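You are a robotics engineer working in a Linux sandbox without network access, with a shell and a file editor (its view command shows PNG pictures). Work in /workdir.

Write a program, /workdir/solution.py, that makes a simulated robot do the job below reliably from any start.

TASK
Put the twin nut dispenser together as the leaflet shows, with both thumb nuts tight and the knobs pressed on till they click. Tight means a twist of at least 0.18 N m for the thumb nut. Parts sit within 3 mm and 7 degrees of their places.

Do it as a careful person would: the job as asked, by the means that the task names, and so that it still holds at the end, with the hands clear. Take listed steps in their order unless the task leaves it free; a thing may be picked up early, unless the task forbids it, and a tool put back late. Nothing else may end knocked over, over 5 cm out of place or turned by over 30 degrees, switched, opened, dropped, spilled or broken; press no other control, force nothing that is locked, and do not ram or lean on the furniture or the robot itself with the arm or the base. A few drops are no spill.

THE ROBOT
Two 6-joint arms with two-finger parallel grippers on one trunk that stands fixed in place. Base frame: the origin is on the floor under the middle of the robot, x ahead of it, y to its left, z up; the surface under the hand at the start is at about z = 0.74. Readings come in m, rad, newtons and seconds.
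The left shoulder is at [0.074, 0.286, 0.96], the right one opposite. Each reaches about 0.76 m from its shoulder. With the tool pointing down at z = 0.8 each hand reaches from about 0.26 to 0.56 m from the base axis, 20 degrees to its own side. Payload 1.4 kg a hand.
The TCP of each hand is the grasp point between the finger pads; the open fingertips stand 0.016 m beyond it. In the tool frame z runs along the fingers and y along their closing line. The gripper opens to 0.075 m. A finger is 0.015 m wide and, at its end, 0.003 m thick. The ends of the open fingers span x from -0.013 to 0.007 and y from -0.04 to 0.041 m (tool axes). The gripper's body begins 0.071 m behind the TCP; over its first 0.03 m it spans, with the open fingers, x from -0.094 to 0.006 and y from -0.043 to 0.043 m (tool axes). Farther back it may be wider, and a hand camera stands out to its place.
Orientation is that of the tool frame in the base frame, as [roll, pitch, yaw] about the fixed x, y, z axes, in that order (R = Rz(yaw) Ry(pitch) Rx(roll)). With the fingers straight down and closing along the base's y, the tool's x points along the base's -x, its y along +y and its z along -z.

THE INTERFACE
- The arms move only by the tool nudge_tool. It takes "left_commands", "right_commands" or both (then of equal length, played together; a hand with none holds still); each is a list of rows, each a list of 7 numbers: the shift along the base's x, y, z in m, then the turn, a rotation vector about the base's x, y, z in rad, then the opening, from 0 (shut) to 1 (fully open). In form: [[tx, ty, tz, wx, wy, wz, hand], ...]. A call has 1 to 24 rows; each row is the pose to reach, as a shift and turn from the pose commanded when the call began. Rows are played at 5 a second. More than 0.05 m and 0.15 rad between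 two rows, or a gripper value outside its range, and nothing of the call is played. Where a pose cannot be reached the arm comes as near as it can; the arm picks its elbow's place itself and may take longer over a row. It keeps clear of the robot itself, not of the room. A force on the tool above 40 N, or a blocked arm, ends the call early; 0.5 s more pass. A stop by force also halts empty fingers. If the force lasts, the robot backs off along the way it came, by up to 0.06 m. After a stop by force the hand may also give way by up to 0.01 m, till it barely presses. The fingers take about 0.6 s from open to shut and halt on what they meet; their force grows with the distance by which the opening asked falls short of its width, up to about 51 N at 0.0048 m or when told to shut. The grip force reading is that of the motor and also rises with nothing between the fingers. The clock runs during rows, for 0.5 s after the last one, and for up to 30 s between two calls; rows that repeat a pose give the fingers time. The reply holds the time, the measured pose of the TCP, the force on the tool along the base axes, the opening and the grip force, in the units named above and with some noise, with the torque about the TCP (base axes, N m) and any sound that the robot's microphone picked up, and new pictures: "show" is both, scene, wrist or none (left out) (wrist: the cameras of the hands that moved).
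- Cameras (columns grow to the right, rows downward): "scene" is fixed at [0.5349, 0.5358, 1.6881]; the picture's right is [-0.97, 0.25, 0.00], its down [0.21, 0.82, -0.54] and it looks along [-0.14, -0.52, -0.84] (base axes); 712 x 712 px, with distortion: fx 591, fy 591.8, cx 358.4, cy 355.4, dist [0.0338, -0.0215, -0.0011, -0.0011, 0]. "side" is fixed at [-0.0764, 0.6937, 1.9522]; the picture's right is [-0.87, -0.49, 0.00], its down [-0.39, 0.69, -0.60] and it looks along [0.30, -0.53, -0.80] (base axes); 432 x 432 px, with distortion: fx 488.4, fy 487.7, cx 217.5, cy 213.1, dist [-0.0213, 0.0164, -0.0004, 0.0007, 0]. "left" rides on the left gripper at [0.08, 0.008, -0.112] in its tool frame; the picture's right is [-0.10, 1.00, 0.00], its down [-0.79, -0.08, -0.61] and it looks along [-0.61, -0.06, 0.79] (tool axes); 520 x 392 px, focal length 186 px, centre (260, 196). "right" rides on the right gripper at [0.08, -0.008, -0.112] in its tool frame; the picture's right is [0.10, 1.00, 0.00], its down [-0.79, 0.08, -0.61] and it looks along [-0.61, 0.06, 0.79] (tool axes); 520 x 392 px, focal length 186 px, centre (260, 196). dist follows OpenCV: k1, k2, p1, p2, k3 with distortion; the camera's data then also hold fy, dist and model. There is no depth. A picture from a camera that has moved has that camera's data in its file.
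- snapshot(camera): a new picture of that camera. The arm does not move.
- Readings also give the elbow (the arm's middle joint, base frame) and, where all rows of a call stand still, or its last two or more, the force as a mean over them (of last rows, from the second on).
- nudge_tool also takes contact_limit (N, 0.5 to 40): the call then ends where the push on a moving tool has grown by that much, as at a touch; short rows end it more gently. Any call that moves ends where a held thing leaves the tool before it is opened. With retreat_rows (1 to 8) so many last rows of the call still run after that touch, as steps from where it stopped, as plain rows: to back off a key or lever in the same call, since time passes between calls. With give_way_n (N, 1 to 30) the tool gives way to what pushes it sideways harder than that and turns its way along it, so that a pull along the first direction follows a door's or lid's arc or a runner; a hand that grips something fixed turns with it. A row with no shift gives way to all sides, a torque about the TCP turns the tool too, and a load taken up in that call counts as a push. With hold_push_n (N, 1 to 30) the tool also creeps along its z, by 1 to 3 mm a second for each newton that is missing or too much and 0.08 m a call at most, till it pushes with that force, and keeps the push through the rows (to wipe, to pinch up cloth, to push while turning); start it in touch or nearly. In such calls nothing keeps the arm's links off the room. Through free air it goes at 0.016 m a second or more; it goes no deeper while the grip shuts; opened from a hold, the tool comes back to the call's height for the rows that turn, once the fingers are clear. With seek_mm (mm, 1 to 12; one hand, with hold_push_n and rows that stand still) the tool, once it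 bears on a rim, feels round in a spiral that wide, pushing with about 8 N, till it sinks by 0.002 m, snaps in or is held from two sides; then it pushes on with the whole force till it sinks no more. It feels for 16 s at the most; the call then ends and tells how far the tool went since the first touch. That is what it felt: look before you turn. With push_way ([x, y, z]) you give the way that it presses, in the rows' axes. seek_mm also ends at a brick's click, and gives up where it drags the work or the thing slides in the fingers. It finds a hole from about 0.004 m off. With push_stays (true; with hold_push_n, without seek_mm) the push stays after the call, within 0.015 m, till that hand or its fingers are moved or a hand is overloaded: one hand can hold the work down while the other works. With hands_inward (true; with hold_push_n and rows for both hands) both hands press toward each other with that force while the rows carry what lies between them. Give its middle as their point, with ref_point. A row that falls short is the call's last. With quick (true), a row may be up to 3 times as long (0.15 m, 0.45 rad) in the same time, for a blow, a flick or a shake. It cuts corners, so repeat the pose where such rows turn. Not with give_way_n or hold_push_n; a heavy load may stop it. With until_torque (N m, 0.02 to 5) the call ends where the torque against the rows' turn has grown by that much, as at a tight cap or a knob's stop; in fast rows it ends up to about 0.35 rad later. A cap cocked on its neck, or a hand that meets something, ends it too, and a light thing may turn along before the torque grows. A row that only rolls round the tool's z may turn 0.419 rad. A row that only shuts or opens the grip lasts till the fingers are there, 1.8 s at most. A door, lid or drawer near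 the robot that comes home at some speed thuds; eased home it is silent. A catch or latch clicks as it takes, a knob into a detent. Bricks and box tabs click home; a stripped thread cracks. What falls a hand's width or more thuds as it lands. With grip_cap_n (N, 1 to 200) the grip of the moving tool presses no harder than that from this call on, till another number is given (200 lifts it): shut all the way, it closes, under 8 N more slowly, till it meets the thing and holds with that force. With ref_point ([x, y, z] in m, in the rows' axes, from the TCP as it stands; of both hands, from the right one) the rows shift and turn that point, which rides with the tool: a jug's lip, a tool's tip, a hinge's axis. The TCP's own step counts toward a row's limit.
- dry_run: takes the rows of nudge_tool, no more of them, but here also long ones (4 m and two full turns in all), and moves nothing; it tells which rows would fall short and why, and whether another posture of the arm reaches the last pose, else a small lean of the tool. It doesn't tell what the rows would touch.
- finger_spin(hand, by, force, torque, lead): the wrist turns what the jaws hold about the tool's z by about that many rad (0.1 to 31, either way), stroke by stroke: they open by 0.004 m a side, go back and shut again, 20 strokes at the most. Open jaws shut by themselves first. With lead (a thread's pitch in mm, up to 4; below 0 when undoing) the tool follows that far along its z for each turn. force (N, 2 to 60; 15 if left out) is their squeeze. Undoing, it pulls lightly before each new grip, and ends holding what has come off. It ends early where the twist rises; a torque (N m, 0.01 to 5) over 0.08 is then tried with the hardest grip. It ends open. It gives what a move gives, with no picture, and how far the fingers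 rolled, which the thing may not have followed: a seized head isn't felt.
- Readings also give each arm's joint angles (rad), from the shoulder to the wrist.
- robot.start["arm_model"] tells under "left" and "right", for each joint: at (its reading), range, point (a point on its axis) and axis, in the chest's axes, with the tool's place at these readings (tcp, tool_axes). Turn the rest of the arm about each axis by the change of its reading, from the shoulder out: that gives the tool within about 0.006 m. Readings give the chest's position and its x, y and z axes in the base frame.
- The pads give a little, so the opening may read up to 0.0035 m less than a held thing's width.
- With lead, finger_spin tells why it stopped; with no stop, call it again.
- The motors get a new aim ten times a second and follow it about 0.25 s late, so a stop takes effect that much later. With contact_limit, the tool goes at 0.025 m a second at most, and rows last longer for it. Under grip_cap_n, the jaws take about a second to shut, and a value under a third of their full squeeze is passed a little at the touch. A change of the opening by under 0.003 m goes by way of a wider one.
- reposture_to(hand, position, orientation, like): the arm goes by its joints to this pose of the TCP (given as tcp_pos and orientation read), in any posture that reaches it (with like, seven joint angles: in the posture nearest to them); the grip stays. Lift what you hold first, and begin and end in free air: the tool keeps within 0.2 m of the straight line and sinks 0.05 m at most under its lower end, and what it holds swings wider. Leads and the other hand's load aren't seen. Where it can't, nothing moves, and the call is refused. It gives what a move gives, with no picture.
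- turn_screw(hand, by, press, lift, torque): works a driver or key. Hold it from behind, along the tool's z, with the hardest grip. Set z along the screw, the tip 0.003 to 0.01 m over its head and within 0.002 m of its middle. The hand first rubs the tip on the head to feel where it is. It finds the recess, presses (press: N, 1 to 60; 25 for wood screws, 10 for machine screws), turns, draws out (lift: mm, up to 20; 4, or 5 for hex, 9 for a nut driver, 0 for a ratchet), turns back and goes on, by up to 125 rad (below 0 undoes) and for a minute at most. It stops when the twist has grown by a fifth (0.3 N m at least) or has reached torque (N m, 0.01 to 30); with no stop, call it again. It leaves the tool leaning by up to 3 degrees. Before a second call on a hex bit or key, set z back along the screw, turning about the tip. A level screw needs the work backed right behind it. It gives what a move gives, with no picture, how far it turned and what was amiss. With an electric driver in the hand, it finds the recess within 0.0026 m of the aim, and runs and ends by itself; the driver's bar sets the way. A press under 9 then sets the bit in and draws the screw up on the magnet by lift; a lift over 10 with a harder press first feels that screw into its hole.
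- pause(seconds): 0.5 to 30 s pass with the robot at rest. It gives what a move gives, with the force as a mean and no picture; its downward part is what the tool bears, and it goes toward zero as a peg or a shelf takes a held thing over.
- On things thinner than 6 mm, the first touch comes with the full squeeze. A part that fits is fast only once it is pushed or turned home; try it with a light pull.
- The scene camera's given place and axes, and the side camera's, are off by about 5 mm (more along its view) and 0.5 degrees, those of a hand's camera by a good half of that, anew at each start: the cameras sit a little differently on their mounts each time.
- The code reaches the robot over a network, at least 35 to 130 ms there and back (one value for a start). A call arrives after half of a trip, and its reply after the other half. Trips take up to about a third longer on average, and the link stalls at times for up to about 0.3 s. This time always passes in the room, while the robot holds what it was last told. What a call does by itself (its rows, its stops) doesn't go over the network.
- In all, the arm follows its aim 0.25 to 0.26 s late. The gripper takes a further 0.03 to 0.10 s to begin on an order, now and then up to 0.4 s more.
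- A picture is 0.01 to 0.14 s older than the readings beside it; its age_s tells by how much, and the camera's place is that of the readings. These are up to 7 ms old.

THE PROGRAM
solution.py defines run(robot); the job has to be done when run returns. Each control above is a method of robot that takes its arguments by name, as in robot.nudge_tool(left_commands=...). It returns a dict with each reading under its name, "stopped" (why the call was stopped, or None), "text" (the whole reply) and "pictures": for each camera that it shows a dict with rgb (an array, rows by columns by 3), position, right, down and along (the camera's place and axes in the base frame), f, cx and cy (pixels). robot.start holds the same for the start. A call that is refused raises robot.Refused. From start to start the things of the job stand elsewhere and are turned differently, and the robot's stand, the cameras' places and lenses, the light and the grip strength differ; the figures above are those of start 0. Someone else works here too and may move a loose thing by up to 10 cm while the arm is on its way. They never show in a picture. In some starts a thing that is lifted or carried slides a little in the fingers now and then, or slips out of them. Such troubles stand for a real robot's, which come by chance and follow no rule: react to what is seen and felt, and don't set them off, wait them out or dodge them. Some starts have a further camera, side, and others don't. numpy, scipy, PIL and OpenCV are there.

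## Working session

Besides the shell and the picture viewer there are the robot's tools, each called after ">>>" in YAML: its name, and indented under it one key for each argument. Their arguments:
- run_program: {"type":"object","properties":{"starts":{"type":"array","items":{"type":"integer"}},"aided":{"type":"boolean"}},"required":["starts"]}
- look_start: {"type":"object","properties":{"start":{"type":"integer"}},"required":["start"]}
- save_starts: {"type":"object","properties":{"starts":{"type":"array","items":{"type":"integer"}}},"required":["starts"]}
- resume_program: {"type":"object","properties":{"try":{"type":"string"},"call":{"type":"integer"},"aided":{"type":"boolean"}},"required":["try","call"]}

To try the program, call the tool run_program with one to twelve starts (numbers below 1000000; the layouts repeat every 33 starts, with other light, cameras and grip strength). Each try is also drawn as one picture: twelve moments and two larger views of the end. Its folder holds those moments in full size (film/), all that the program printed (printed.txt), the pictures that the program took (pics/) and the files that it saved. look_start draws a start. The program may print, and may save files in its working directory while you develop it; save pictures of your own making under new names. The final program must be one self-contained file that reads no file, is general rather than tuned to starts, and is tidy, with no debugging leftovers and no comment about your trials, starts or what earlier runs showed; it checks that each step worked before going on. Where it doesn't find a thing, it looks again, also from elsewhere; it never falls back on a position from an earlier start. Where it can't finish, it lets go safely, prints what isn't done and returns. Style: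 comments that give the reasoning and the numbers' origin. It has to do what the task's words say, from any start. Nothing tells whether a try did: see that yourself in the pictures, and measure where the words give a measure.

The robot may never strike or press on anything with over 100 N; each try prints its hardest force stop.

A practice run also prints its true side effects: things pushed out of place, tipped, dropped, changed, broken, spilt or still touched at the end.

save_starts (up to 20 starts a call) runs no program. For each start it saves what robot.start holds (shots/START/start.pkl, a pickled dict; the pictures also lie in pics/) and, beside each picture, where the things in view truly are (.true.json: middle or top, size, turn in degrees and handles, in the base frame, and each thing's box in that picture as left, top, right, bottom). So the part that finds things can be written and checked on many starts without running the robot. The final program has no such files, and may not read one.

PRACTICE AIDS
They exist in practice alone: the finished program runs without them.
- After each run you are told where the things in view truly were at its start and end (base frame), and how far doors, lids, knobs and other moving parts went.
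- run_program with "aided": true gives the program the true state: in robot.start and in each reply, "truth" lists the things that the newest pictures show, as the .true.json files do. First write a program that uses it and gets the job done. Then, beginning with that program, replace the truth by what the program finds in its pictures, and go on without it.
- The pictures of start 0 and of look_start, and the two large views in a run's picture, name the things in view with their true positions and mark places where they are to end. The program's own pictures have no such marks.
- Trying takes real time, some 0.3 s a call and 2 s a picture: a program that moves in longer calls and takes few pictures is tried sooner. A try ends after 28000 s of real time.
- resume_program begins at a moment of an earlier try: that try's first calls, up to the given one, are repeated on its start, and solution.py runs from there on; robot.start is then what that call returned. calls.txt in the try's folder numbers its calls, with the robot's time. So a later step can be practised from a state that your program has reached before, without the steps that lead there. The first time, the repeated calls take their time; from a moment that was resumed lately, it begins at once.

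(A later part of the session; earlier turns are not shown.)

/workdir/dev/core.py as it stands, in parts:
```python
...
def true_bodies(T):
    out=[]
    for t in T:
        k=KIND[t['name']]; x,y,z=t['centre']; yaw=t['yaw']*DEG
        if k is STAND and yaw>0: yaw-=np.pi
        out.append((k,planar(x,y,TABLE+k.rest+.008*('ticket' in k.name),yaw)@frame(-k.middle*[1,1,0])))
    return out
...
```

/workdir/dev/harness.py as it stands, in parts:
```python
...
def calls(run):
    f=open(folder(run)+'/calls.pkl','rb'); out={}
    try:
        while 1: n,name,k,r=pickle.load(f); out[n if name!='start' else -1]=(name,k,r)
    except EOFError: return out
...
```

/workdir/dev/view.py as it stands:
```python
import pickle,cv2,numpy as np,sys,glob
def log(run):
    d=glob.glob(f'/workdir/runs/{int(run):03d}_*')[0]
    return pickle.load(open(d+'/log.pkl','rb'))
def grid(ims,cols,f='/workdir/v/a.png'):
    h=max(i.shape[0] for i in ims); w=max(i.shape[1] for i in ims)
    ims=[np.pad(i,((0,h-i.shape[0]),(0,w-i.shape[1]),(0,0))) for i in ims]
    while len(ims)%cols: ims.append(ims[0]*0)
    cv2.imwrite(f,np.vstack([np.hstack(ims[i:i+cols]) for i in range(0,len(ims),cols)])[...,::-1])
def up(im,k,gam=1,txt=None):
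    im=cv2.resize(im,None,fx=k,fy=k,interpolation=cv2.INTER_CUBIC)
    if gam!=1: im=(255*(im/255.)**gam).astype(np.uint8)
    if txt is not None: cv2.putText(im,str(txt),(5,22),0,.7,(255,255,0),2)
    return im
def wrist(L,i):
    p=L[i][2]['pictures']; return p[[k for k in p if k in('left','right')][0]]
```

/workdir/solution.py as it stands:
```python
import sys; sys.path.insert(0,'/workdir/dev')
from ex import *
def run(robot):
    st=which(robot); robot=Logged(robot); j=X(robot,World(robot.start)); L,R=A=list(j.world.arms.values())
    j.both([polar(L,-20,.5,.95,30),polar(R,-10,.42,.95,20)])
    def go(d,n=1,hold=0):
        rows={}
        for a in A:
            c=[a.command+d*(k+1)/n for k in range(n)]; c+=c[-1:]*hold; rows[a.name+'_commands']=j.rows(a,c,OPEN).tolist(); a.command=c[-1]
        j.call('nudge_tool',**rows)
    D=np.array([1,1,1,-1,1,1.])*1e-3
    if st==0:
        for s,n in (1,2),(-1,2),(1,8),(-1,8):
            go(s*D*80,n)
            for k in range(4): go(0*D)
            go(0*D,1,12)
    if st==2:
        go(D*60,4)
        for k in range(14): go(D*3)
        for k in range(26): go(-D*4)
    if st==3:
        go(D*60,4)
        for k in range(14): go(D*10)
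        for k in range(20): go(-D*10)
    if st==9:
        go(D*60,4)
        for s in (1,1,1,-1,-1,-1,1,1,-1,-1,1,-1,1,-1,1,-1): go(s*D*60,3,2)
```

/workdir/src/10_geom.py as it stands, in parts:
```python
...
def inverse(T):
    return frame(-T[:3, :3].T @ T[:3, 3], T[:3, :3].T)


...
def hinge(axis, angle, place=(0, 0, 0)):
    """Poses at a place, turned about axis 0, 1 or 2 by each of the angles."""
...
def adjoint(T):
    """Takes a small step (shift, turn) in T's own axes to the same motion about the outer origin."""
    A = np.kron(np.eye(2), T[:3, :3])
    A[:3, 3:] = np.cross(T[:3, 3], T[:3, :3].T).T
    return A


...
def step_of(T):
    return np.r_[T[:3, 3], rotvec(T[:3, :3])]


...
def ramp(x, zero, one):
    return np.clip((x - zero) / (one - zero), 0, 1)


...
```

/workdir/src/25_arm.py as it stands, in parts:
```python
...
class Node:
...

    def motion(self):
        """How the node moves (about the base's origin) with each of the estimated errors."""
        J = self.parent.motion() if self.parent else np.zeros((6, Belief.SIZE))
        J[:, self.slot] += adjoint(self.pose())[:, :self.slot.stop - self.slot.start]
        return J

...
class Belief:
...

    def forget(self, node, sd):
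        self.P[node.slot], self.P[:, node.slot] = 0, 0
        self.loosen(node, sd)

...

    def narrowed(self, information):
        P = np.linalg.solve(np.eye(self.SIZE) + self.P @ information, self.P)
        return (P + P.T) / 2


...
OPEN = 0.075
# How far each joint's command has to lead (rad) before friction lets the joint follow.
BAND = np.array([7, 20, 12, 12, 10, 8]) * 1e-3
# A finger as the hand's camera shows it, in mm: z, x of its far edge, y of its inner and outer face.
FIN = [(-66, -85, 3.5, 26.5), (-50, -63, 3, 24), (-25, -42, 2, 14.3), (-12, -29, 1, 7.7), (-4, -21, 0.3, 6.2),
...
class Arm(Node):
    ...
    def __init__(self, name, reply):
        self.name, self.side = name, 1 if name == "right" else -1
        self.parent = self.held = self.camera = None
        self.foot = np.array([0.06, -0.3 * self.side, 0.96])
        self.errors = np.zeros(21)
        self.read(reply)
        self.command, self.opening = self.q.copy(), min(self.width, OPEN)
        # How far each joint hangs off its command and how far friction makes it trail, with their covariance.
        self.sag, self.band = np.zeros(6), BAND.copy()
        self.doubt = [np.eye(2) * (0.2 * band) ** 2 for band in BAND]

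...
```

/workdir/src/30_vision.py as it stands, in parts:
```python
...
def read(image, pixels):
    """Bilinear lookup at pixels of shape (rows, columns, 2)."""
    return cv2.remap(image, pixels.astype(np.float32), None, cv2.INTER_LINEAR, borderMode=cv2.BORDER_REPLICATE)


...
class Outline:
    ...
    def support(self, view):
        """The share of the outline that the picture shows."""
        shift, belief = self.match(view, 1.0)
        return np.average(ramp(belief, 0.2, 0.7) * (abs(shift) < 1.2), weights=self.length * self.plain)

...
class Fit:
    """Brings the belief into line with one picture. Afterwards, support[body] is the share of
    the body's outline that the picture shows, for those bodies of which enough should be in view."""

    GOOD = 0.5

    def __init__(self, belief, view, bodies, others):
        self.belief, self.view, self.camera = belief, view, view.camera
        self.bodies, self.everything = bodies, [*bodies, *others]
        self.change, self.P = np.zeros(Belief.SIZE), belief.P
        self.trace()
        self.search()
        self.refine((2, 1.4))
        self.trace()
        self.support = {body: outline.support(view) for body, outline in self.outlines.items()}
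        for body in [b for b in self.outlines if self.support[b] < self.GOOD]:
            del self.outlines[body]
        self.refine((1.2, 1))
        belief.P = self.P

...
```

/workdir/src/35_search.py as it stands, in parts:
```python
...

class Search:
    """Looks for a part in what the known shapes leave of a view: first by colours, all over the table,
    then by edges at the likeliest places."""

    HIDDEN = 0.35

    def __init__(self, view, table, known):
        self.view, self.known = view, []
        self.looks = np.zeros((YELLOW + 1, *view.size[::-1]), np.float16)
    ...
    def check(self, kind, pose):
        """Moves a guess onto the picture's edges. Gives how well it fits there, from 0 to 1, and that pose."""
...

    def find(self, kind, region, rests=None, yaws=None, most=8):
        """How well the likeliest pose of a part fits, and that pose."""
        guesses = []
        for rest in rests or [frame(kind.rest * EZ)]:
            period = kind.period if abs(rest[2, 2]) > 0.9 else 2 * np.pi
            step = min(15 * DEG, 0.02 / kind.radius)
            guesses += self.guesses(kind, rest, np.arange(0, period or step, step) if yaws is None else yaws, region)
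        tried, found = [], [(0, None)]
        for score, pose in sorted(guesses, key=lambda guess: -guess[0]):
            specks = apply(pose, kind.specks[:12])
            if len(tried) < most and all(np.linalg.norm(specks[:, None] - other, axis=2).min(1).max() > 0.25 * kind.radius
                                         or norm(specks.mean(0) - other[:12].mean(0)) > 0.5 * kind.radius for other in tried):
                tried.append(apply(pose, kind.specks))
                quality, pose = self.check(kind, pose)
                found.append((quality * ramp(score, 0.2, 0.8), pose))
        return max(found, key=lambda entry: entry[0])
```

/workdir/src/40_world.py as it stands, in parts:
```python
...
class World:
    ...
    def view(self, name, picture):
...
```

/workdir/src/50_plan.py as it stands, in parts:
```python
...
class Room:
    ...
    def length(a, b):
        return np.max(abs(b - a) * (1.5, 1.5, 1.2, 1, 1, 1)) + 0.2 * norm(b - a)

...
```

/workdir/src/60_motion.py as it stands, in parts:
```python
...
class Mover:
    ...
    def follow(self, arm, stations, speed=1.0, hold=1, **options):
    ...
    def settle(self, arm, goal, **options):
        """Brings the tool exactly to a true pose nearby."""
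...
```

```bash
cd /workdir/runs; grep -l snap */printed.txt; for r in 020_start9 ; do echo "=== $r"; cat $r/solution.py; cat $r/printed.txt | cut -c1-150 | head -120; done; for r in $(grep -l snap */printed.txt | head -2); do d=$(dirname $r); echo == $d; cat $d/solution.py; tail -40 $r | cut -c1-160; done
```

```text
020_start24/printed.txt
020_start9/printed.txt
=== 020_start9
import sys; sys.path.insert(0,'/workdir/dev')
from ex import *
def run(robot):
    st=which(robot); print(st,time.strftime('%X'))
    j=begin(robot,st); S=j.stand; w=j.world; j.aid=1
    knob=j.of(KNOB)[0]; s=1 if apply(inverse(S.pose()),knob.middle())[0]>0 else -1; k=0 if s<0 else -1
    def put(b,seat,force=25,grips=None,press=.006):
        print('-----',b.kind.name)
        arm,g=fetch(j,b,seat,grips,force); checkpoint(j,b.kind.name+' over')
        lower(j,-press); state(j,arm); print('   true',j.true(b))
        if j.offset(arm,seat)[2]>.004: lower(j,-press-.01); state(j,arm); print('   true',j.true(b))
        j.release(arm,seat,g); j.seat=None; print('   left at',j.true(b),j.true(S))
    plate=j.of(PLATE)[0]; put(plate,Seat(S,at(0,0,88),22),40)
    h=j.of(HOUSING)[k]; put(h,Seat(S,at(s*48,0,75),23))
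    wh=j.of(WHEEL)[k]; put(wh,Seat(S,at(s*48,0,124.6),31),15)
    print('----- knob'); seat=Seat(S,at(s*48,-33,124.6)@hinge(0,np.pi/2),12)
    arm,g=fetch(j,knob,seat,None,40); checkpoint(j,'knob over')
    goal=j.aim(arm,seat,.004); j.line(arm,goal,.15,show='wrist'); j.look(arm.name); state(j,arm)
    way=-seat.pose()[:3,2]; s0=np.array(j.true(S)['centre'])
    for i in range(8):
        c=angles(arm.side,shifted(links(arm.side,arm.command)[5],.006*way))[0]
        r=j.play(arm,[(c+arm.command)/2,c,c],show='wrist'); j.look(arm.name); state(j,arm); print('   ',tr(j,knob),tr(j,wh),tr(j,S))
        if 'click' in r['text'] or (j.true(S) and norm(j.true(S)['centre']-s0)>.006): break
    j.line(arm,arm.pose()); j.release(arm,seat,g,away=-way); j.seat=None; print('   left at',j.true(knob),j.true(wh),j.true(S))
    hp=j.of(HOPPER)[k]; put(hp,Seat(S,at(s*48,0,132),6))
    put(j.of(RED_LID if s<0 else GREEN_LID)[0],Seat(hp,at(0,0,100),8))
    put(j.of(RED_TICKET if s<0 else GREEN_TICKET)[0],Seat(S,at(s*48,-57,16),10),10)
    j.look('scene'); print(time.strftime('%X'))
9 17:40:33
== checkpoint survey call 5 t 20.2
----- bridge plate
bridge plate left tilt 12 w 0.0624 cost 1.6
   width 0.0625 force 37.4 in hand [-1.1  0.   0.9  0.1  0.3  0.1]
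   13  bridge plate off [-4.4  0.2 31.  -0.6  1.4  0.7]  est-true [-0.2  0.3 -0. ] tilt 1
   19  bridge plate off [ 2.3  3.7 30.3  0.5 -0.4  0.1]  est-true [-0.   0.3  0.3] tilt 1
   22  bridge plate off [-0.6  0.1 25.3 -0.3 -0.1  0.2]  est-true [-0.7 -0.4 -0.7] tilt 0
== checkpoint bridge plate over call 21 t 46.5
   force [1.3, -1.7, -2.8]
   23  bridge plate off [ 0.1  1.4  2.9  0.3 -0.5  0. ]  est-true [-1.1 -0.1 -0.1] tilt 1
   23  t 49.2 wall 5.6 F [1.3, -1.7, -2.8] M [-0.01, 0.03, 0.04] w 0.0625 g 37.3 lag [  3 -14  21 -31   4   1]
   true {'name': 'bridge plate', 'centre': [0.478, 0.039, 0.836], 'size': [0.262, 0.054, 0.01], 'yaw': -85.0, 'tilt': 1, 'foot_top_z': [0.83, 0.843]}
   left at {'name': 'bridge plate', 'centre': [0.478, 0.039, 0.833], 'size': [0.262, 0.054, 0.01], 'yaw': -85.0, 'tilt': 0, 'foot_top_z': [0.828, 0.83
----- housing
housing left tilt 24 w 0.048 cost 1.2
   width 0.0476 force 20.9 in hand [ 1.4  0.1 -0.8 -0.1  0.3 -0.1]
   33  housing off [-4.3 -5.3 31.1 -0.3  1.6 -0.1]  est-true [-0.8 -1.1 -1.4] tilt 1
   35  housing off [ 0.1  0.7 27.3  0.6  0.7 -0. ]  est-true [-1.4 -0.2 -0.2] tilt 1
   39  housing off [-0.6 -0.6 27.2 -0.1  0.3 -0. ]  est-true [-0.2 -0.3  0.7] tilt 1
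== checkpoint housing over call 38 t 75.3
   force [1.9, -0.8, 6.0]
   40  housing off [ 0.5  1.2  1.   0.3  0.  -0.2]  est-true [0.7 0.3 0.5] tilt 2
   40  t 78.2 wall 7.3 F [1.9, -0.8, 6.0] M [0.18, 0.06, 0.02] w 0.0476 g 20.6 lag [ -1  25  24 -32 -20  -3]
   true {'name': 'wheel housing', 'centre': [0.473, 0.088, 0.847], 'size': [0.058, 0.048, 0.063], 'yaw': -85.0, 'tilt': 2, 'foot_top_z': [0.815, 0.879
   left at {'name': 'wheel housing', 'centre': [0.473, 0.087, 0.846], 'size': [0.058, 0.048, 0.063], 'yaw': -85.0, 'tilt': 0, 'foot_top_z': [0.815, 0.
----- paddle wheel
paddle wheel left tilt 18 w 0.0217 cost 0.3
   width 0.0217 force 15.9 in hand [-0.7 -0.1  0.5  0.1  0.7  0.2]
   49  paddle wheel off [ 7.9 -0.3 44.8 -0.5 -0.4 -1.5]  est-true [-0.4 -0.3 -0.5] tilt 90
   55  paddle wheel off [ 2.7  3.4 37.9  0.3 -0.4 -0.1]  est-true [-0.6 -0.1 -0.6] tilt 91
   60  paddle wheel off [-0.8 -0.1 33.7 -0.3  0.3  0.2]  est-true [-0.8  0.3 -0.6] tilt 91
== checkpoint paddle wheel over call 59 t 105.4
   force [1.0, -0.8, 8.5]
  look 61 poor: ['paddle wheel']
   61  paddle wheel off [-0.4  8.8 14.8  2.5 -0.9  0.6]  est-true [ 0.3  5.  -5. ] tilt 76
   61  t 108.4 wall 8.0 F [1.0, -0.8, 8.5] M [0.1, -0.04, 0.05] w 0.0218 g 16.7 lag [  0  25  24  -9 -25  -2]
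   true {'name': 'paddle wheel', 'centre': [0.467, 0.088, 0.884], 'size': [0.04, 0.036, 0.072], 'yaw': -85.0, 'tilt': 76, 'foot_top_z': [0.858, 0.911]
   force [-1.0, 0.3, 10.1]
  look 62 poor: ['housing', 'paddle wheel']
   62  paddle wheel off [ 0.5  7.8  7.8  3.  -1.1  0.5]  est-true [-0.   1.2 -2.1] tilt 76
   62  t 111.1 wall 7.0 F [-1.0, 0.3, 10.1] M [-0.02, -0.15, 0.05] w 0.0218 g 16.3 lag [  1  59  27 -10 -13  -1]
   true {'name': 'paddle wheel', 'centre': [0.47, 0.087, 0.874], 'size': [0.04, 0.036, 0.072], 'yaw': -85.0, 'tilt': 76, 'foot_top_z': [0.847, 0.9]}
   left at {'name': 'paddle wheel', 'centre': [0.464, 0.086, 0.864], 'size': [0.04, 0.036, 0.072], 'yaw': -86.0, 'tilt': 90, 'foot_top_z': [0.846, 0.8
----- knob
knob left tilt -12 w 0.0294 cost 1.2
   width 0.0274 force 35.3 in hand [-0.7  0.   0.2 -0.2 -0.2 -0. ]
   71  knob off [-1.3 -4.7 32.7 -0.7  0.1 -0.6]  est-true [-1.6 -0.2 -2. ] tilt 90
   77  knob off [-0.5  0.3 15.3 -1.8  0.6  0.1]  est-true [0.8 0.1 0.1] tilt 90
== checkpoint knob over call 76 t 138.4
   78  knob off [ 0.8 -0.6  3.7 -1.4 -0.  -0.1]  est-true [0.  0.8 0.2] tilt 92
   78  t 140.8 wall 6.9 F [-2.1, 0.8, 1.5] M [0.03, 0.01, 0.04] w 0.0274 g 35.3 lag [ -8  16 -14 -24 -18 -13]
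   79  knob off [ 1.3 -0.5 -2.9 -2.   0.2  0.1]  est-true [-0.1  0.4 -0.6] tilt 92
   79  t 142.3 wall 6.3 F [-2.0, 0.3, 2.8] M [0.03, -0.01, 0.06] w 0.0274 g 35.3 lag [ -8  12 -13 -15 -18 -10]
    ([0.433, 0.083, 0.865], -87.0, 92) ([0.467, 0.086, 0.864], -85.0, 90) ([0.465, 0.039, 0.795], -85.0, 0)
   80 heard: snap
   80  knob off [ 1.3 -1.6 -6.5 -2.5  0.4 -0.1]  est-true [-0.4  0.1  0.4] tilt 92
   80  t 143.8 wall 6.5 F [-4.4, 1.3, 2.0] M [-0.05, 0.04, 0.1] w 0.0274 g 34.7 lag [-12  11 -17 -16 -22 -11]
    ([0.437, 0.083, 0.863], -87.0, 92) ([0.468, 0.086, 0.864], -85.0, 90) ([0.465, 0.039, 0.795], -85.0, 0)
   81  knob off [ 1.1 -1.9 -6.9 -2.9  0.5 -0.5]  est-true [-0.5  0.5 -0.9] tilt 92
   81  t 145.3 wall 6.3 F [-10.8, 1.5, 5.8] M [-0.04, 0.07, 0.13] w 0.0273 g 34.0 lag [-24  17 -32 -10 -31  -9]
    ([0.437, 0.083, 0.864], -87.0, 92) ([0.468, 0.086, 0.864], -86.0, 90) ([0.465, 0.039, 0.795], -85.0, 0)
  look 82 poor: ['stand', 'housing', 'paddle wheel']
   82  knob off [  1.    0.3 -11.7  -2.6   1.   -0.4]  est-true [ 0.2  3.1 -0.7] tilt 90
   82  t 146.8 wall 6.1 F [-11.0, 1.3, 4.0] M [-0.04, 0.04, 0.16] w 0.0272 g 33.6 lag [-30  23 -33 -11 -45  -7]
    ([0.442, 0.084, 0.866], -86.0, 90) ([0.473, 0.086, 0.865], -86.0, 88) ([0.468, 0.039, 0.796], -85.0, 2)
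  look 83 poor: ['stand', 'housing', 'paddle wheel', 'knob']
   83  knob off [  0.2   3.5 -16.7  -1.8   1.5  -0.2]  est-true [-0.8  4.2 -0.7] tilt 87
   83  t 148.2 wall 5.1 F [-11.1, 2.0, 6.2] M [-0.03, 0.12, 0.17] w 0.0272 g 33.6 lag [-29  22 -28  -3 -54  -3]
    ([0.449, 0.084, 0.869], -85.0, 87) ([0.481, 0.087, 0.867], -87.0, 85) ([0.471, 0.039, 0.798], -85.0, 6)
   left at {'name': 'wheel knob', 'centre': [0.435, 0.084, 0.864], 'size': [0.03, 0.03, 0.018], 'yaw': -87.0, 'tilt': 90, 'foot_top_z': [0.845, 0.883]
----- hopper
hopper left tilt 24 w 0.0025 cost 0.6
   width 0.0027 force 25.8 in hand [-2.1 -0.3 -0.5  1.  -0.7  0.7]
  look 93 poor: ['paddle wheel']
   93  hopper off [-3.6 -4.4 18.5 -1.   0.4 -0.4]  est-true [-1.9 -1.3  0.5] tilt 1
  look 99 poor: ['housing', 'paddle wheel']
   99  hopper off [-2.8 -0.5  9.6 -0.1  0.3  0.2]  est-true [-0.3 -0.3  0.6] tilt 1
  look 105 poor: ['paddle wheel']
   105  hopper off [-0.8 -0.1  9.8 -0.1  0.   0. ]  est-true [-0.6  0.2  0.8] tilt 1
== checkpoint hopper over call 104 t 176.5
   force [2.5, -0.7, 5.2]
  look 106 poor: ['housing', 'paddle wheel']
   106  hopper off [ 0.4  2.1 -1.6  0.3 -0.2 -0. ]  est-true [-0.8 -0.8  0.3] tilt 0
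   106  t 178.4 wall 6.7 F [2.5, -0.7, 5.2] M [-0.07, 0.21, -0.03] w 0.0027 g 25.4 lag [ -2  -4  20 -33  -2  -2]
   true {'name': 'hopper', 'centre': [0.475, 0.087, 0.924], 'size': [0.086, 0.055, 0.108], 'yaw': 95.0, 'tilt': 0, 'foot_top_z': [0.87, 0.978]}
  look 108 poor: ['housing', 'paddle wheel']
   left at {'name': 'hopper', 'centre': [0.475, 0.087, 0.924], 'size': [0.086, 0.055, 0.108], 'yaw': 95.0, 'tilt': 0, 'foot_top_z': [0.87, 0.978]} {'n
----- red lid
red lid left tilt 36 w 0.034 cost 0.5
   width 0.0354 force 24.7 in hand [-0.8  0.1 -0.1 -0.6 -0.2  0.2]
  look 113 poor: ['housing', 'paddle wheel']
   113  red lid off [ 2.4  1.  22.8  0.2 -0.4 -0.1]  est-true [-2.1  0.5 -1.1] tilt 1
  look 119 poor: ['paddle wheel']
   119  red lid off [-1.   0.6 12.5 -0.6 -0.1  0.1]  est-true [-0.2  0.8  0.5] tilt 1
== checkpoint red lid over call 118 t 200.4
   force [0.9, -1.8, 8.1]
  look 120 poor: ['stand', 'housing', 'paddle wheel', 'knob']
   120  red lid off [-1.   2.7  8.5  1.7 -0.2  0.1]  est-true [ 0.5 -0.8 -0.6] tilt 1
   120  t 202.8 wall 4.5 F [0.9, -1.8, 8.1] M [0.18, 0.2, 0.08] w 0.0354 g 23.9 lag [  2   9  30 -29 -14  -1]
   true {'name': 'red hopper lid', 'centre': [0.477, 0.09, 0.993], 'size': [0.088, 0.057, 0.028], 'yaw': -85.0, 'tilt': 1, 'foot_top_z': [0.978, 1.008
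   force [-0.3, -0.3, 5.3]
  look 121 poor: ['housing', 'paddle wheel']
   121  red lid off [ 0.6 14.2  6.9  4.8 -1.1  0.8]  est-true [-0.  -0.8 -0.2] tilt 1
   121  t 205.0 wall 5.8 F [-0.3, -0.3, 5.3] M [0.18, -0.05, -0.02] w 0.0355 g 23.8 lag [  1  39  28  20 -34  19]
   true {'name': 'red hopper lid', 'centre': [0.488, 0.089, 0.991], 'size': [0.088, 0.057, 0.028], 'yaw': -85.0, 'tilt': 1, 'foot_top_z': [0.976, 1.00
  look 123 poor: ['paddle wheel', 'red lid']
   left at {'name': 'red hopper lid', 'centre': [0.473, 0.087, 0.984], 'size': [0.088, 0.057, 0.028], 'yaw': -85.0, 'tilt': 0, 'foot_top_z': [0.97, 0.
----- red ticket
Traceback (most recent call last):
  File "solution.py", line 27, in run
    put(j.of(RED_TICKET if s<0 else GREEN_TICKET)[0],Seat(S,at(s*48,-57,16),10),10)
    ~~~^^^^^^^^^^^^^^^^^^^^^^^^^^^^^^^^^^^^^^^^^^^^^^^^^^^^^^^^^^^^^^^^^^^^^^^^^^^^
  File "solution.py", line 9, in put
    arm,g=fetch(j,b,seat,grips,force); checkpoint(j,b.kind.name+' over')
          ~~~~~^^^^^^^^^^^^^^^^^^^^^^
== 020_start24
import sys; sys.path.insert(0,'/workdir/dev')
from ex import *
def run(robot):
    st=which(robot); print(st,time.strftime('%X'))
    j=begin(robot,st); S=j.stand; w=j.world; j.aid=1
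    knob=j.of(KNOB)[0]; s=1 if apply(inverse(S.pose()),knob.middle())[0]>0 else -1; k=0 if s<0 else -1
    def put(b,seat,force=25,grips=None,press=.006):
        print('-----',b.kind.name)
        arm,g=fetch(j,b,seat,grips,force); checkpoint(j,b.kind.name+' over')
        lower(j,-press); state(j,arm); print('   true',j.true(b))
        if j.offset(arm,seat)[2]>.004: lower(j,-press-.01); state(j,arm); print('   true',j.true(b))
        j.release(arm,seat,g); j.seat=None; print('   left at',j.true(b),j.true(S))
    plate=j.of(PLATE)[0]; put(plate,Seat(S,at(0,0,88),22),40)
    h=j.of(HOUSING)[k]; put(h,Seat(S,at(s*48,0,75),23))
    wh=j.of(WHEEL)[k]; put(wh,Seat(S,at(s*48,0,124.6),31),15)
    print('----- knob'); seat=Seat(S,at(s*48,-33,124.6)@hinge(0,np.pi/2),12)
    arm,g=fetch(j,knob,seat,None,40); checkpoint(j,'knob over')
    goal=j.aim(arm,seat,.004); j.line(arm,goal,.15,show='wrist'); j.look(arm.name); state(j,arm)
    way=-seat.pose()[:3,2]; s0=np.array(j.true(S)['centre'])
    for i in range(8):
        c=angles(arm.side,shifted(links(arm.side,arm.command)[5],.006*way))[0]
        r=j.play(arm,[(c+arm.command)/2,c,c],show='wrist'); j.look(arm.name); state(j,arm); print('   ',tr(j,knob),tr(j,wh),tr(j,S))
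        if 'click' in r['text'] or (j.true(S) and norm(j.true(S)['centre']-s0)>.006): break
    j.line(arm,arm.pose()); j.release(arm,seat,g,away=-way); j.seat=None; print('   left at',j.true(knob),j.true(wh),j.true(S))
    hp=j.of(HOPPER)[k]; put(hp,Seat(S,at(s*48,0,132),6))
    put(j.of(RED_LID if s<0 else GREEN_LID)[0],Seat(hp,at(0,0,100),8))
    put(j.of(RED_TICKET if s<0 else GREEN_TICKET)[0],Seat(S,at(s*48,-57,16),10),10)
    j.look('scene'); print(time.strftime('%X'))
   force [1.3, -0.7, 2.0]
  look 81 poor: ['paddle wheel']
   81  hopper off [-0.1  0.2 -2.4  0.4 -0.  -0.1]  est-true [-0.2  0.3 -0.4] tilt 1
   81  t 147.8 wall 5.7 F [1.3, -0.7, 2.0] M [0.07, 0.2, -0.03] w 0.0027 g 24.0 lag [ -2  -9  13 -33   0   0]
   true {'name': 'hopper', 'centre': [0.513, 0.031, 0.924], 'size': [0.086, 0.055, 0.108], 'yaw': -90.0, 'tilt': 1, 'foot_top_z': [0.87, 0.979]}
  look 83 poor: ['paddle wheel']
   left at {'name': 'hopper', 'centre': [0.514, 0.031, 0.924], 'size': [0.086, 0.055, 0.108], 'yaw': -90.0, 'tilt': 0, 'foot_top_z': [0.87, 0.978]} {'name': 'di
----- red lid
red lid left tilt 42 w 0.034 cost 0.6
   width 0.0354 force 22.2 in hand [ 1.1 -0.  -1.1  0.2 -0.2  0.3]
  look 90 poor: ['paddle wheel']
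   90  red lid off [-2.   2.8 21.1 -0.2  0.4  0.1]  est-true [-0.9 -0.1 -0. ] tilt 1
  look 96 poor: ['paddle wheel']
   96  red lid off [-2.1 -0.6 10.5 -0.3  0.1 -0.1]  est-true [-1.  -0.5  0.3] tilt 1
  look 99 poor: ['paddle wheel']
   99  red lid off [-1.4  0.6 13.3  0.3 -0.1  0.2]  est-true [-1.3 -0.5 -0. ] tilt 1
== checkpoint red lid over call 98 t 172.5
   force [3.1, -4.1, 2.8]
  look 100 poor: ['paddle wheel']
   100  red lid off [-1.   1.9  0.2  0.7 -0.3  0.3]  est-true [ 0.1  0.7 -0. ] tilt 1
   100  t 174.6 wall 5.9 F [3.1, -4.1, 2.8] M [0.05, 0.11, 0.04] w 0.0354 g 22.6 lag [  3 -25  20 -25  -2 -13]
   true {'name': 'red hopper lid', 'centre': [0.515, 0.033, 0.984], 'size': [0.088, 0.057, 0.028], 'yaw': -91.0, 'tilt': 1, 'foot_top_z': [0.97, 0.999]}
  look 102 poor: ['paddle wheel']
   left at {'name': 'red hopper lid', 'centre': [0.515, 0.03, 0.984], 'size': [0.088, 0.057, 0.028], 'yaw': -91.0, 'tilt': 0, 'foot_top_z': [0.97, 0.998]} {'nam
----- red ticket
Traceback (most recent call last):
  File "solution.py", line 27, in run
    put(j.of(RED_TICKET if s<0 else GREEN_TICKET)[0],Seat(S,at(s*48,-57,16),10),10)
    ~~~^^^^^^^^^^^^^^^^^^^^^^^^^^^^^^^^^^^^^^^^^^^^^^^^^^^^^^^^^^^^^^^^^^^^^^^^^^^^
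  File "solution.py", line 9, in put
    arm,g=fetch(j,b,seat,grips,force); checkpoint(j,b.kind.name+' over')
          ~~~~~^^^^^^^^^^^^^^^^^^^^^^
  File "/workdir/dev/ex.py", line 37, in fetch
    c,arm,g,here,there=j.choose(b,seat,grips); print(b.kind.name,arm.name,'tilt',g.tilt,'w',g.width,'cost %.1f'%c)
    ^^^^^^^^^^^^^^^^^^
ValueError: not enough values to unpack (expected 5, got 1)
== 020_start9
import sys; sys.path.insert(0,'/workdir/dev')
from ex import *
def run(robot):
    st=which(robot); print(st,time.strftime('%X'))
    j=begin(robot,st); S=j.stand; w=j.world; j.aid=1
    knob=j.of(KNOB)[0]; s=1 if apply(inverse(S.pose()),knob.middle())[0]>0 else -1; k=0 if s<0 else -1
    def put(b,seat,force=25,grips=None,press=.006):
        print('-----',b.kind.name)
        arm,g=fetch(j,b,seat,grips,force); checkpoint(j,b.kind.name+' over')
        lower(j,-press); state(j,arm); print('   true',j.true(b))
        if j.offset(arm,seat)[2]>.004: lower(j,-press-.01); state(j,arm); print('   true',j.true(b))
        j.release(arm,seat,g); j.seat=None; print('   left at',j.true(b),j.true(S))
    plate=j.of(PLATE)[0]; put(plate,Seat(S,at(0,0,88),22),40)
    h=j.of(HOUSING)[k]; put(h,Seat(S,at(s*48,0,75),23))
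    wh=j.of(WHEEL)[k]; put(wh,Seat(S,at(s*48,0,124.6),31),15)
    print('----- knob'); seat=Seat(S,at(s*48,-33,124.6)@hinge(0,np.pi/2),12)
    arm,g=fetch(j,knob,seat,None,40); checkpoint(j,'knob over')
    goal=j.aim(arm,seat,.004); j.line(arm,goal,.15,show='wrist'); j.look(arm.name); state(j,arm)
    way=-seat.pose()[:3,2]; s0=np.array(j.true(S)['centre'])
    for i in range(8):
        c=angles(arm.side,shifted(links(arm.side,arm.command)[5],.006*way))[0]
        r=j.play(arm,[(c+arm.command)/2,c,c],show='wrist'); j.look(arm.name); state(j,arm); print('   ',tr(j,knob),tr(j,wh),tr(j,S))
        if 'click' in r['text'] or (j.true(S) and norm(j.true(S)['centre']-s0)>.006): break
    j.line(arm,arm.pose()); j.release(arm,seat,g,away=-way); j.seat=None; print('   left at',j.true(knob),j.true(wh),j.true(S))
    hp=j.of(HOPPER)[k]; put(hp,Seat(S,at(s*48,0,132),6))
    put(j.of(RED_LID if s<0 else GREEN_LID)[0],Seat(hp,at(0,0,100),8))
    put(j.of(RED_TICKET if s<0 else GREEN_TICKET)[0],Seat(S,at(s*48,-57,16),10),10)
    j.look('scene'); print(time.strftime('%X'))
   106  t 178.4 wall 6.7 F [2.5, -0.7, 5.2] M [-0.07, 0.21, -0.03] w 0.0027 g 25.4 lag [ -2  -4  20 -33  -2  -2]
   true {'name': 'hopper', 'centre': [0.475, 0.087, 0.924], 'size': [0.086, 0.055, 0.108], 'yaw': 95.0, 'tilt': 0, 'foot_top_z': [0.87, 0.978]}
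  look 108 poor: ['housing', 'paddle wheel']
   left at {'name': 'hopper', 'centre': [0.475, 0.087, 0.924], 'size': [0.086, 0.055, 0.108], 'yaw': 95.0, 'tilt': 0, 'foot_top_z': [0.87, 0.978]} {'name': 'dis
----- red lid
red lid left tilt 36 w 0.034 cost 0.5
   width 0.0354 force 24.7 in hand [-0.8  0.1 -0.1 -0.6 -0.2  0.2]
  look 113 poor: ['housing', 'paddle wheel']
   113  red lid off [ 2.4  1.  22.8  0.2 -0.4 -0.1]  est-true [-2.1  0.5 -1.1] tilt 1
  look 119 poor: ['paddle wheel']
   119  red lid off [-1.   0.6 12.5 -0.6 -0.1  0.1]  est-true [-0.2  0.8  0.5] tilt 1
== checkpoint red lid over call 118 t 200.4
   force [0.9, -1.8, 8.1]
  look 120 poor: ['stand', 'housing', 'paddle wheel', 'knob']
   120  red lid off [-1.   2.7  8.5  1.7 -0.2  0.1]  est-true [ 0.5 -0.8 -0.6] tilt 1
   120  t 202.8 wall 4.5 F [0.9, -1.8, 8.1] M [0.18, 0.2, 0.08] w 0.0354 g 23.9 lag [  2   9  30 -29 -14  -1]
   true {'name': 'red hopper lid', 'centre': [0.477, 0.09, 0.993], 'size': [0.088, 0.057, 0.028], 'yaw': -85.0, 'tilt': 1, 'foot_top_z': [0.978, 1.008]}
   force [-0.3, -0.3, 5.3]
  look 121 poor: ['housing', 'paddle wheel']
   121  red lid off [ 0.6 14.2  6.9  4.8 -1.1  0.8]  est-true [-0.  -0.8 -0.2] tilt 1
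   121  t 205.0 wall 5.8 F [-0.3, -0.3, 5.3] M [0.18, -0.05, -0.02] w 0.0355 g 23.8 lag [  1  39  28  20 -34  19]
   true {'name': 'red hopper lid', 'centre': [0.488, 0.089, 0.991], 'size': [0.088, 0.057, 0.028], 'yaw': -85.0, 'tilt': 1, 'foot_top_z': [0.976, 1.006]}
  look 123 poor: ['paddle wheel', 'red lid']
   left at {'name': 'red hopper lid', 'centre': [0.473, 0.087, 0.984], 'size': [0.088, 0.057, 0.028], 'yaw': -85.0, 'tilt': 0, 'foot_top_z': [0.97, 0.998]} {'na
----- red ticket
Traceback (most recent call last):
  File "solution.py", line 27, in run
    put(j.of(RED_TICKET if s<0 else GREEN_TICKET)[0],Seat(S,at(s*48,-57,16),10),10)
    ~~~^^^^^^^^^^^^^^^^^^^^^^^^^^^^^^^^^^^^^^^^^^^^^^^^^^^^^^^^^^^^^^^^^^^^^^^^^^^^
  File "solution.py", line 9, in put
    arm,g=fetch(j,b,seat,grips,force); checkpoint(j,b.kind.name+' over')
          ~~~~~^^^^^^^^^^^^^^^^^^^^^^
  File "/workdir/dev/ex.py", line 37, in fetch
    c,arm,g,here,there=j.choose(b,seat,grips); print(b.kind.name,arm.name,'tilt',g.tilt,'w',g.width,'cost %.1f'%c)
    ^^^^^^^^^^^^^^^^^^
ValueError: not enough values to unpack (expected 5, got 1)
```

```bash
cd /workdir; python - <<'E'
import re
def sub(f,a,b,n=1):
    s=open(f).read(); assert s.count(a)>=1,(f,a); open(f,'w').write(s.replace(a,b) if n==0 else s.replace(a,b,n))
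f='src/25_arm.py'
s=open(f).read()
i=s.index('    def forget(self, node, sd):'); j=s.index('    def narrowed(')
s=s[:i]+'''    def forget(self, node, sd, about=None):
        self.P[node.slot], self.P[:, node.slot] = 0, 0
        self.loosen(node, sd, about)

    def loosen(self, node, sd, about=None):
        """Adds doubt: sd is given in the node's own axes, or in those of the pose about."""
        root = np.diag(sd) if about is None else adjoint(inverse(node.pose()) @ about) * sd
        self.P[node.slot, node.slot] += root @ root.T

    def correct(self, change):
        for node in self.nodes:
            node.correct(change[node.slot])

    def attach(self, body, parent, pose):
        """From now on the body, at this pose, moves with this parent (None: the table)."""
        F = np.eye(self.SIZE)
        F[body.slot] = adjoint(inverse(pose)) @ (body.motion() - (parent.motion() if parent else 0))
        self.P = F @ self.P @ F.T
        body.parent, body.local = parent, inverse(parent.pose()) @ pose if parent else pose

    def impose(self, body, pose, sd, about):
        """Takes in that the body has this pose on its parent; sd is infinite where that is not known."""
        rows = adjoint(inverse(about) @ body.pose()) / sd[:, None]
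        miss = step_of(inverse(about) @ pose @ inverse(body.pose()) @ about) / sd
        H = np.zeros_like(self.P)
        H[body.slot, body.slot] = rows.T @ rows
        self.P = self.narrowed(H)
        self.correct(self.P[:, body.slot] @ rows.T @ miss)

'''+s[j:]
s=s.replace('''# How far each joint's command has to lead (rad) before friction lets the joint follow.
BAND = np.array([7, 20, 12, 12, 10, 8]) * 1e-3
''','''# Measured on this robot, joint by joint: how far the command has to lead (rad) before friction lets the joint
# follow, how far from its aim the joint then comes to rest, and its torque (N m) for each rad that it trails.
BAND = np.array([7, 17, 12, 12, 10, 8]) * 1e-3
SCATTER = np.array([2.5, 4, 6, 3, 2.5, 2]) * 1e-3
STIFFNESS = np.array([80, 80, 80, 10, 10, 10])
''')
s=s.replace('''        self.parent = self.held = self.camera = None
''','''        self.parent = self.held = self.grip = None
''')
s=s.replace('''    def motion(self):
        screws = self.screws(self.q)''','''    def steering(self, pose):
        """How a pose that rides on the tool moves, in its own axes, for a turn of each joint."""
        return adjoint(inverse(pose)) @ self.screws(self.q)

    def motion(self):
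        screws = self.screws(self.q)''')
open(f,'w').write(s)

f='src/30_vision.py'
sub(f,'''        for body in [b for b in self.outlines if self.support[b] < self.GOOD]:''','''        self.length = {body: outline.length[outline.plain].sum() for body, outline in self.outlines.items()}
        for body in [b for b in self.outlines if self.support[b] < self.GOOD]:''')
sub(f,'''    the body's outline that the picture shows, for those bodies of which enough should be in view."""''','''    the body's outline that the picture shows, for those bodies of which a length (pixels) should be in view."""''')

f='src/35_search.py'
sub(f,'''class Search:''','''# Turned by so many degrees, these parts look nearly the same.
RIVALS = {STAND.name: 180, WHEEL.name: 180, HOUSING.name: 90}


class Search:''')
sub(f,'''    def find(self, kind''','''    def settle(self, kind, pose):
        """Like check, but also tries the turn that the part is easily taken for."""
        turns = [0, RIVALS[kind.name] * DEG] if kind.name in RIVALS else [0]
        return max((self.check(kind, pose @ hinge(2, turn)) for turn in turns), key=lambda entry: entry[0])

    def find(self, kind''')
sub(f,'''                found.append((quality * ramp(score, 0.2, 0.8), pose))
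        return max(found, key=lambda entry: entry[0])''','''                found.append((quality * ramp(score, 0.2, 0.8), ramp(score, 0.2, 0.8), pose))
        quality, colour, pose = max(found, key=lambda entry: entry[0])
        if quality and kind.name in RIVALS:
            quality, pose = self.settle(kind, pose)
            quality *= colour
        return quality, pose''')
sub(f,"tried, found = [], [(0, None)]","tried, found = [], [(0, 0, None)]")
sub('dev/core.py',"        if k is STAND and yaw>0: yaw-=np.pi\n","")
E
python - <<'E'
import sys; sys.path.insert(0,'/workdir/dev')
from harness import *
C=calls('020_9'); r=C[80][2]; print(r.keys()); print(r['text'][-300:]); print(C[-1][2].keys())
for run in glob.glob('/workdir/runs/*/printed.txt'):
    for l in open(run):
        if 'STOP' in l or 'heard' in l: print(run.split('/')[-2],l[:200].strip())
E
```

```text
dict_keys(['stopped', 'text', 'time_s', 'left_tcp_pos', 'left_orientation', 'left_wrist_force', 'left_moment', 'left_width', 'left_grasp_force', 'left_joint angles', 'left_elbow', 'right_tcp_pos', 'right_orientation', 'right_wrist_force', 'right_moment', 'right_width', 'right_grasp_force', 'right_joint angles', 'right_elbow', "left joints allow a turn about the tool's z of", 'chest position', 'chest axes', 'heard', 'truth', 'pictures', 'wall'])
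rce: 0.1
right_joint angles: [-0.675, -0.293, 0.0, 1.754, 1.391, 1.569, -0.017]
right_elbow: [0.016, -0.265, 1.2129]
left joints allow a turn about the tool's z of: [2.269, -1.571]
chest position: [-0.0, 0.0001, 0.96]
chest axes: [[1.0, 0.0, 0.0001], [0.0, 1.0, 0.0], [-0.0001, 0.0, 1.0]]
heard: snap
dict_keys(['stopped', 'text', 'time_s', 'left_tcp_pos', 'left_orientation', 'left_wrist_force', 'left_moment', 'left_width', 'left_grasp_force', 'left_joint angles', 'left_elbow', 'right_tcp_pos', 'right_orientation', 'right_wrist_force', 'right_moment', 'right_width', 'right_grasp_force', 'right_joint angles', 'right_elbow', 'chest position', 'chest axes', 'truth', 'pictures', 'arm_model'])
020_start9 80 heard: snap
020_start10 STOP 63 stopped in row 1 (left hand): the force on the tool passed its limit at 40 N (the readings are from after the stop); the commanded pose is now the measured one
020_start24 59 heard: snap
020_start0 STOP 11 stopped in row 9 (right hand): the held thing left the tool; the commanded pose is now the measured one
016_start24 STOP 111 stopped in row 18 (left hand): the torque grew by the amount asked; the commanded pose is now the measured one
```

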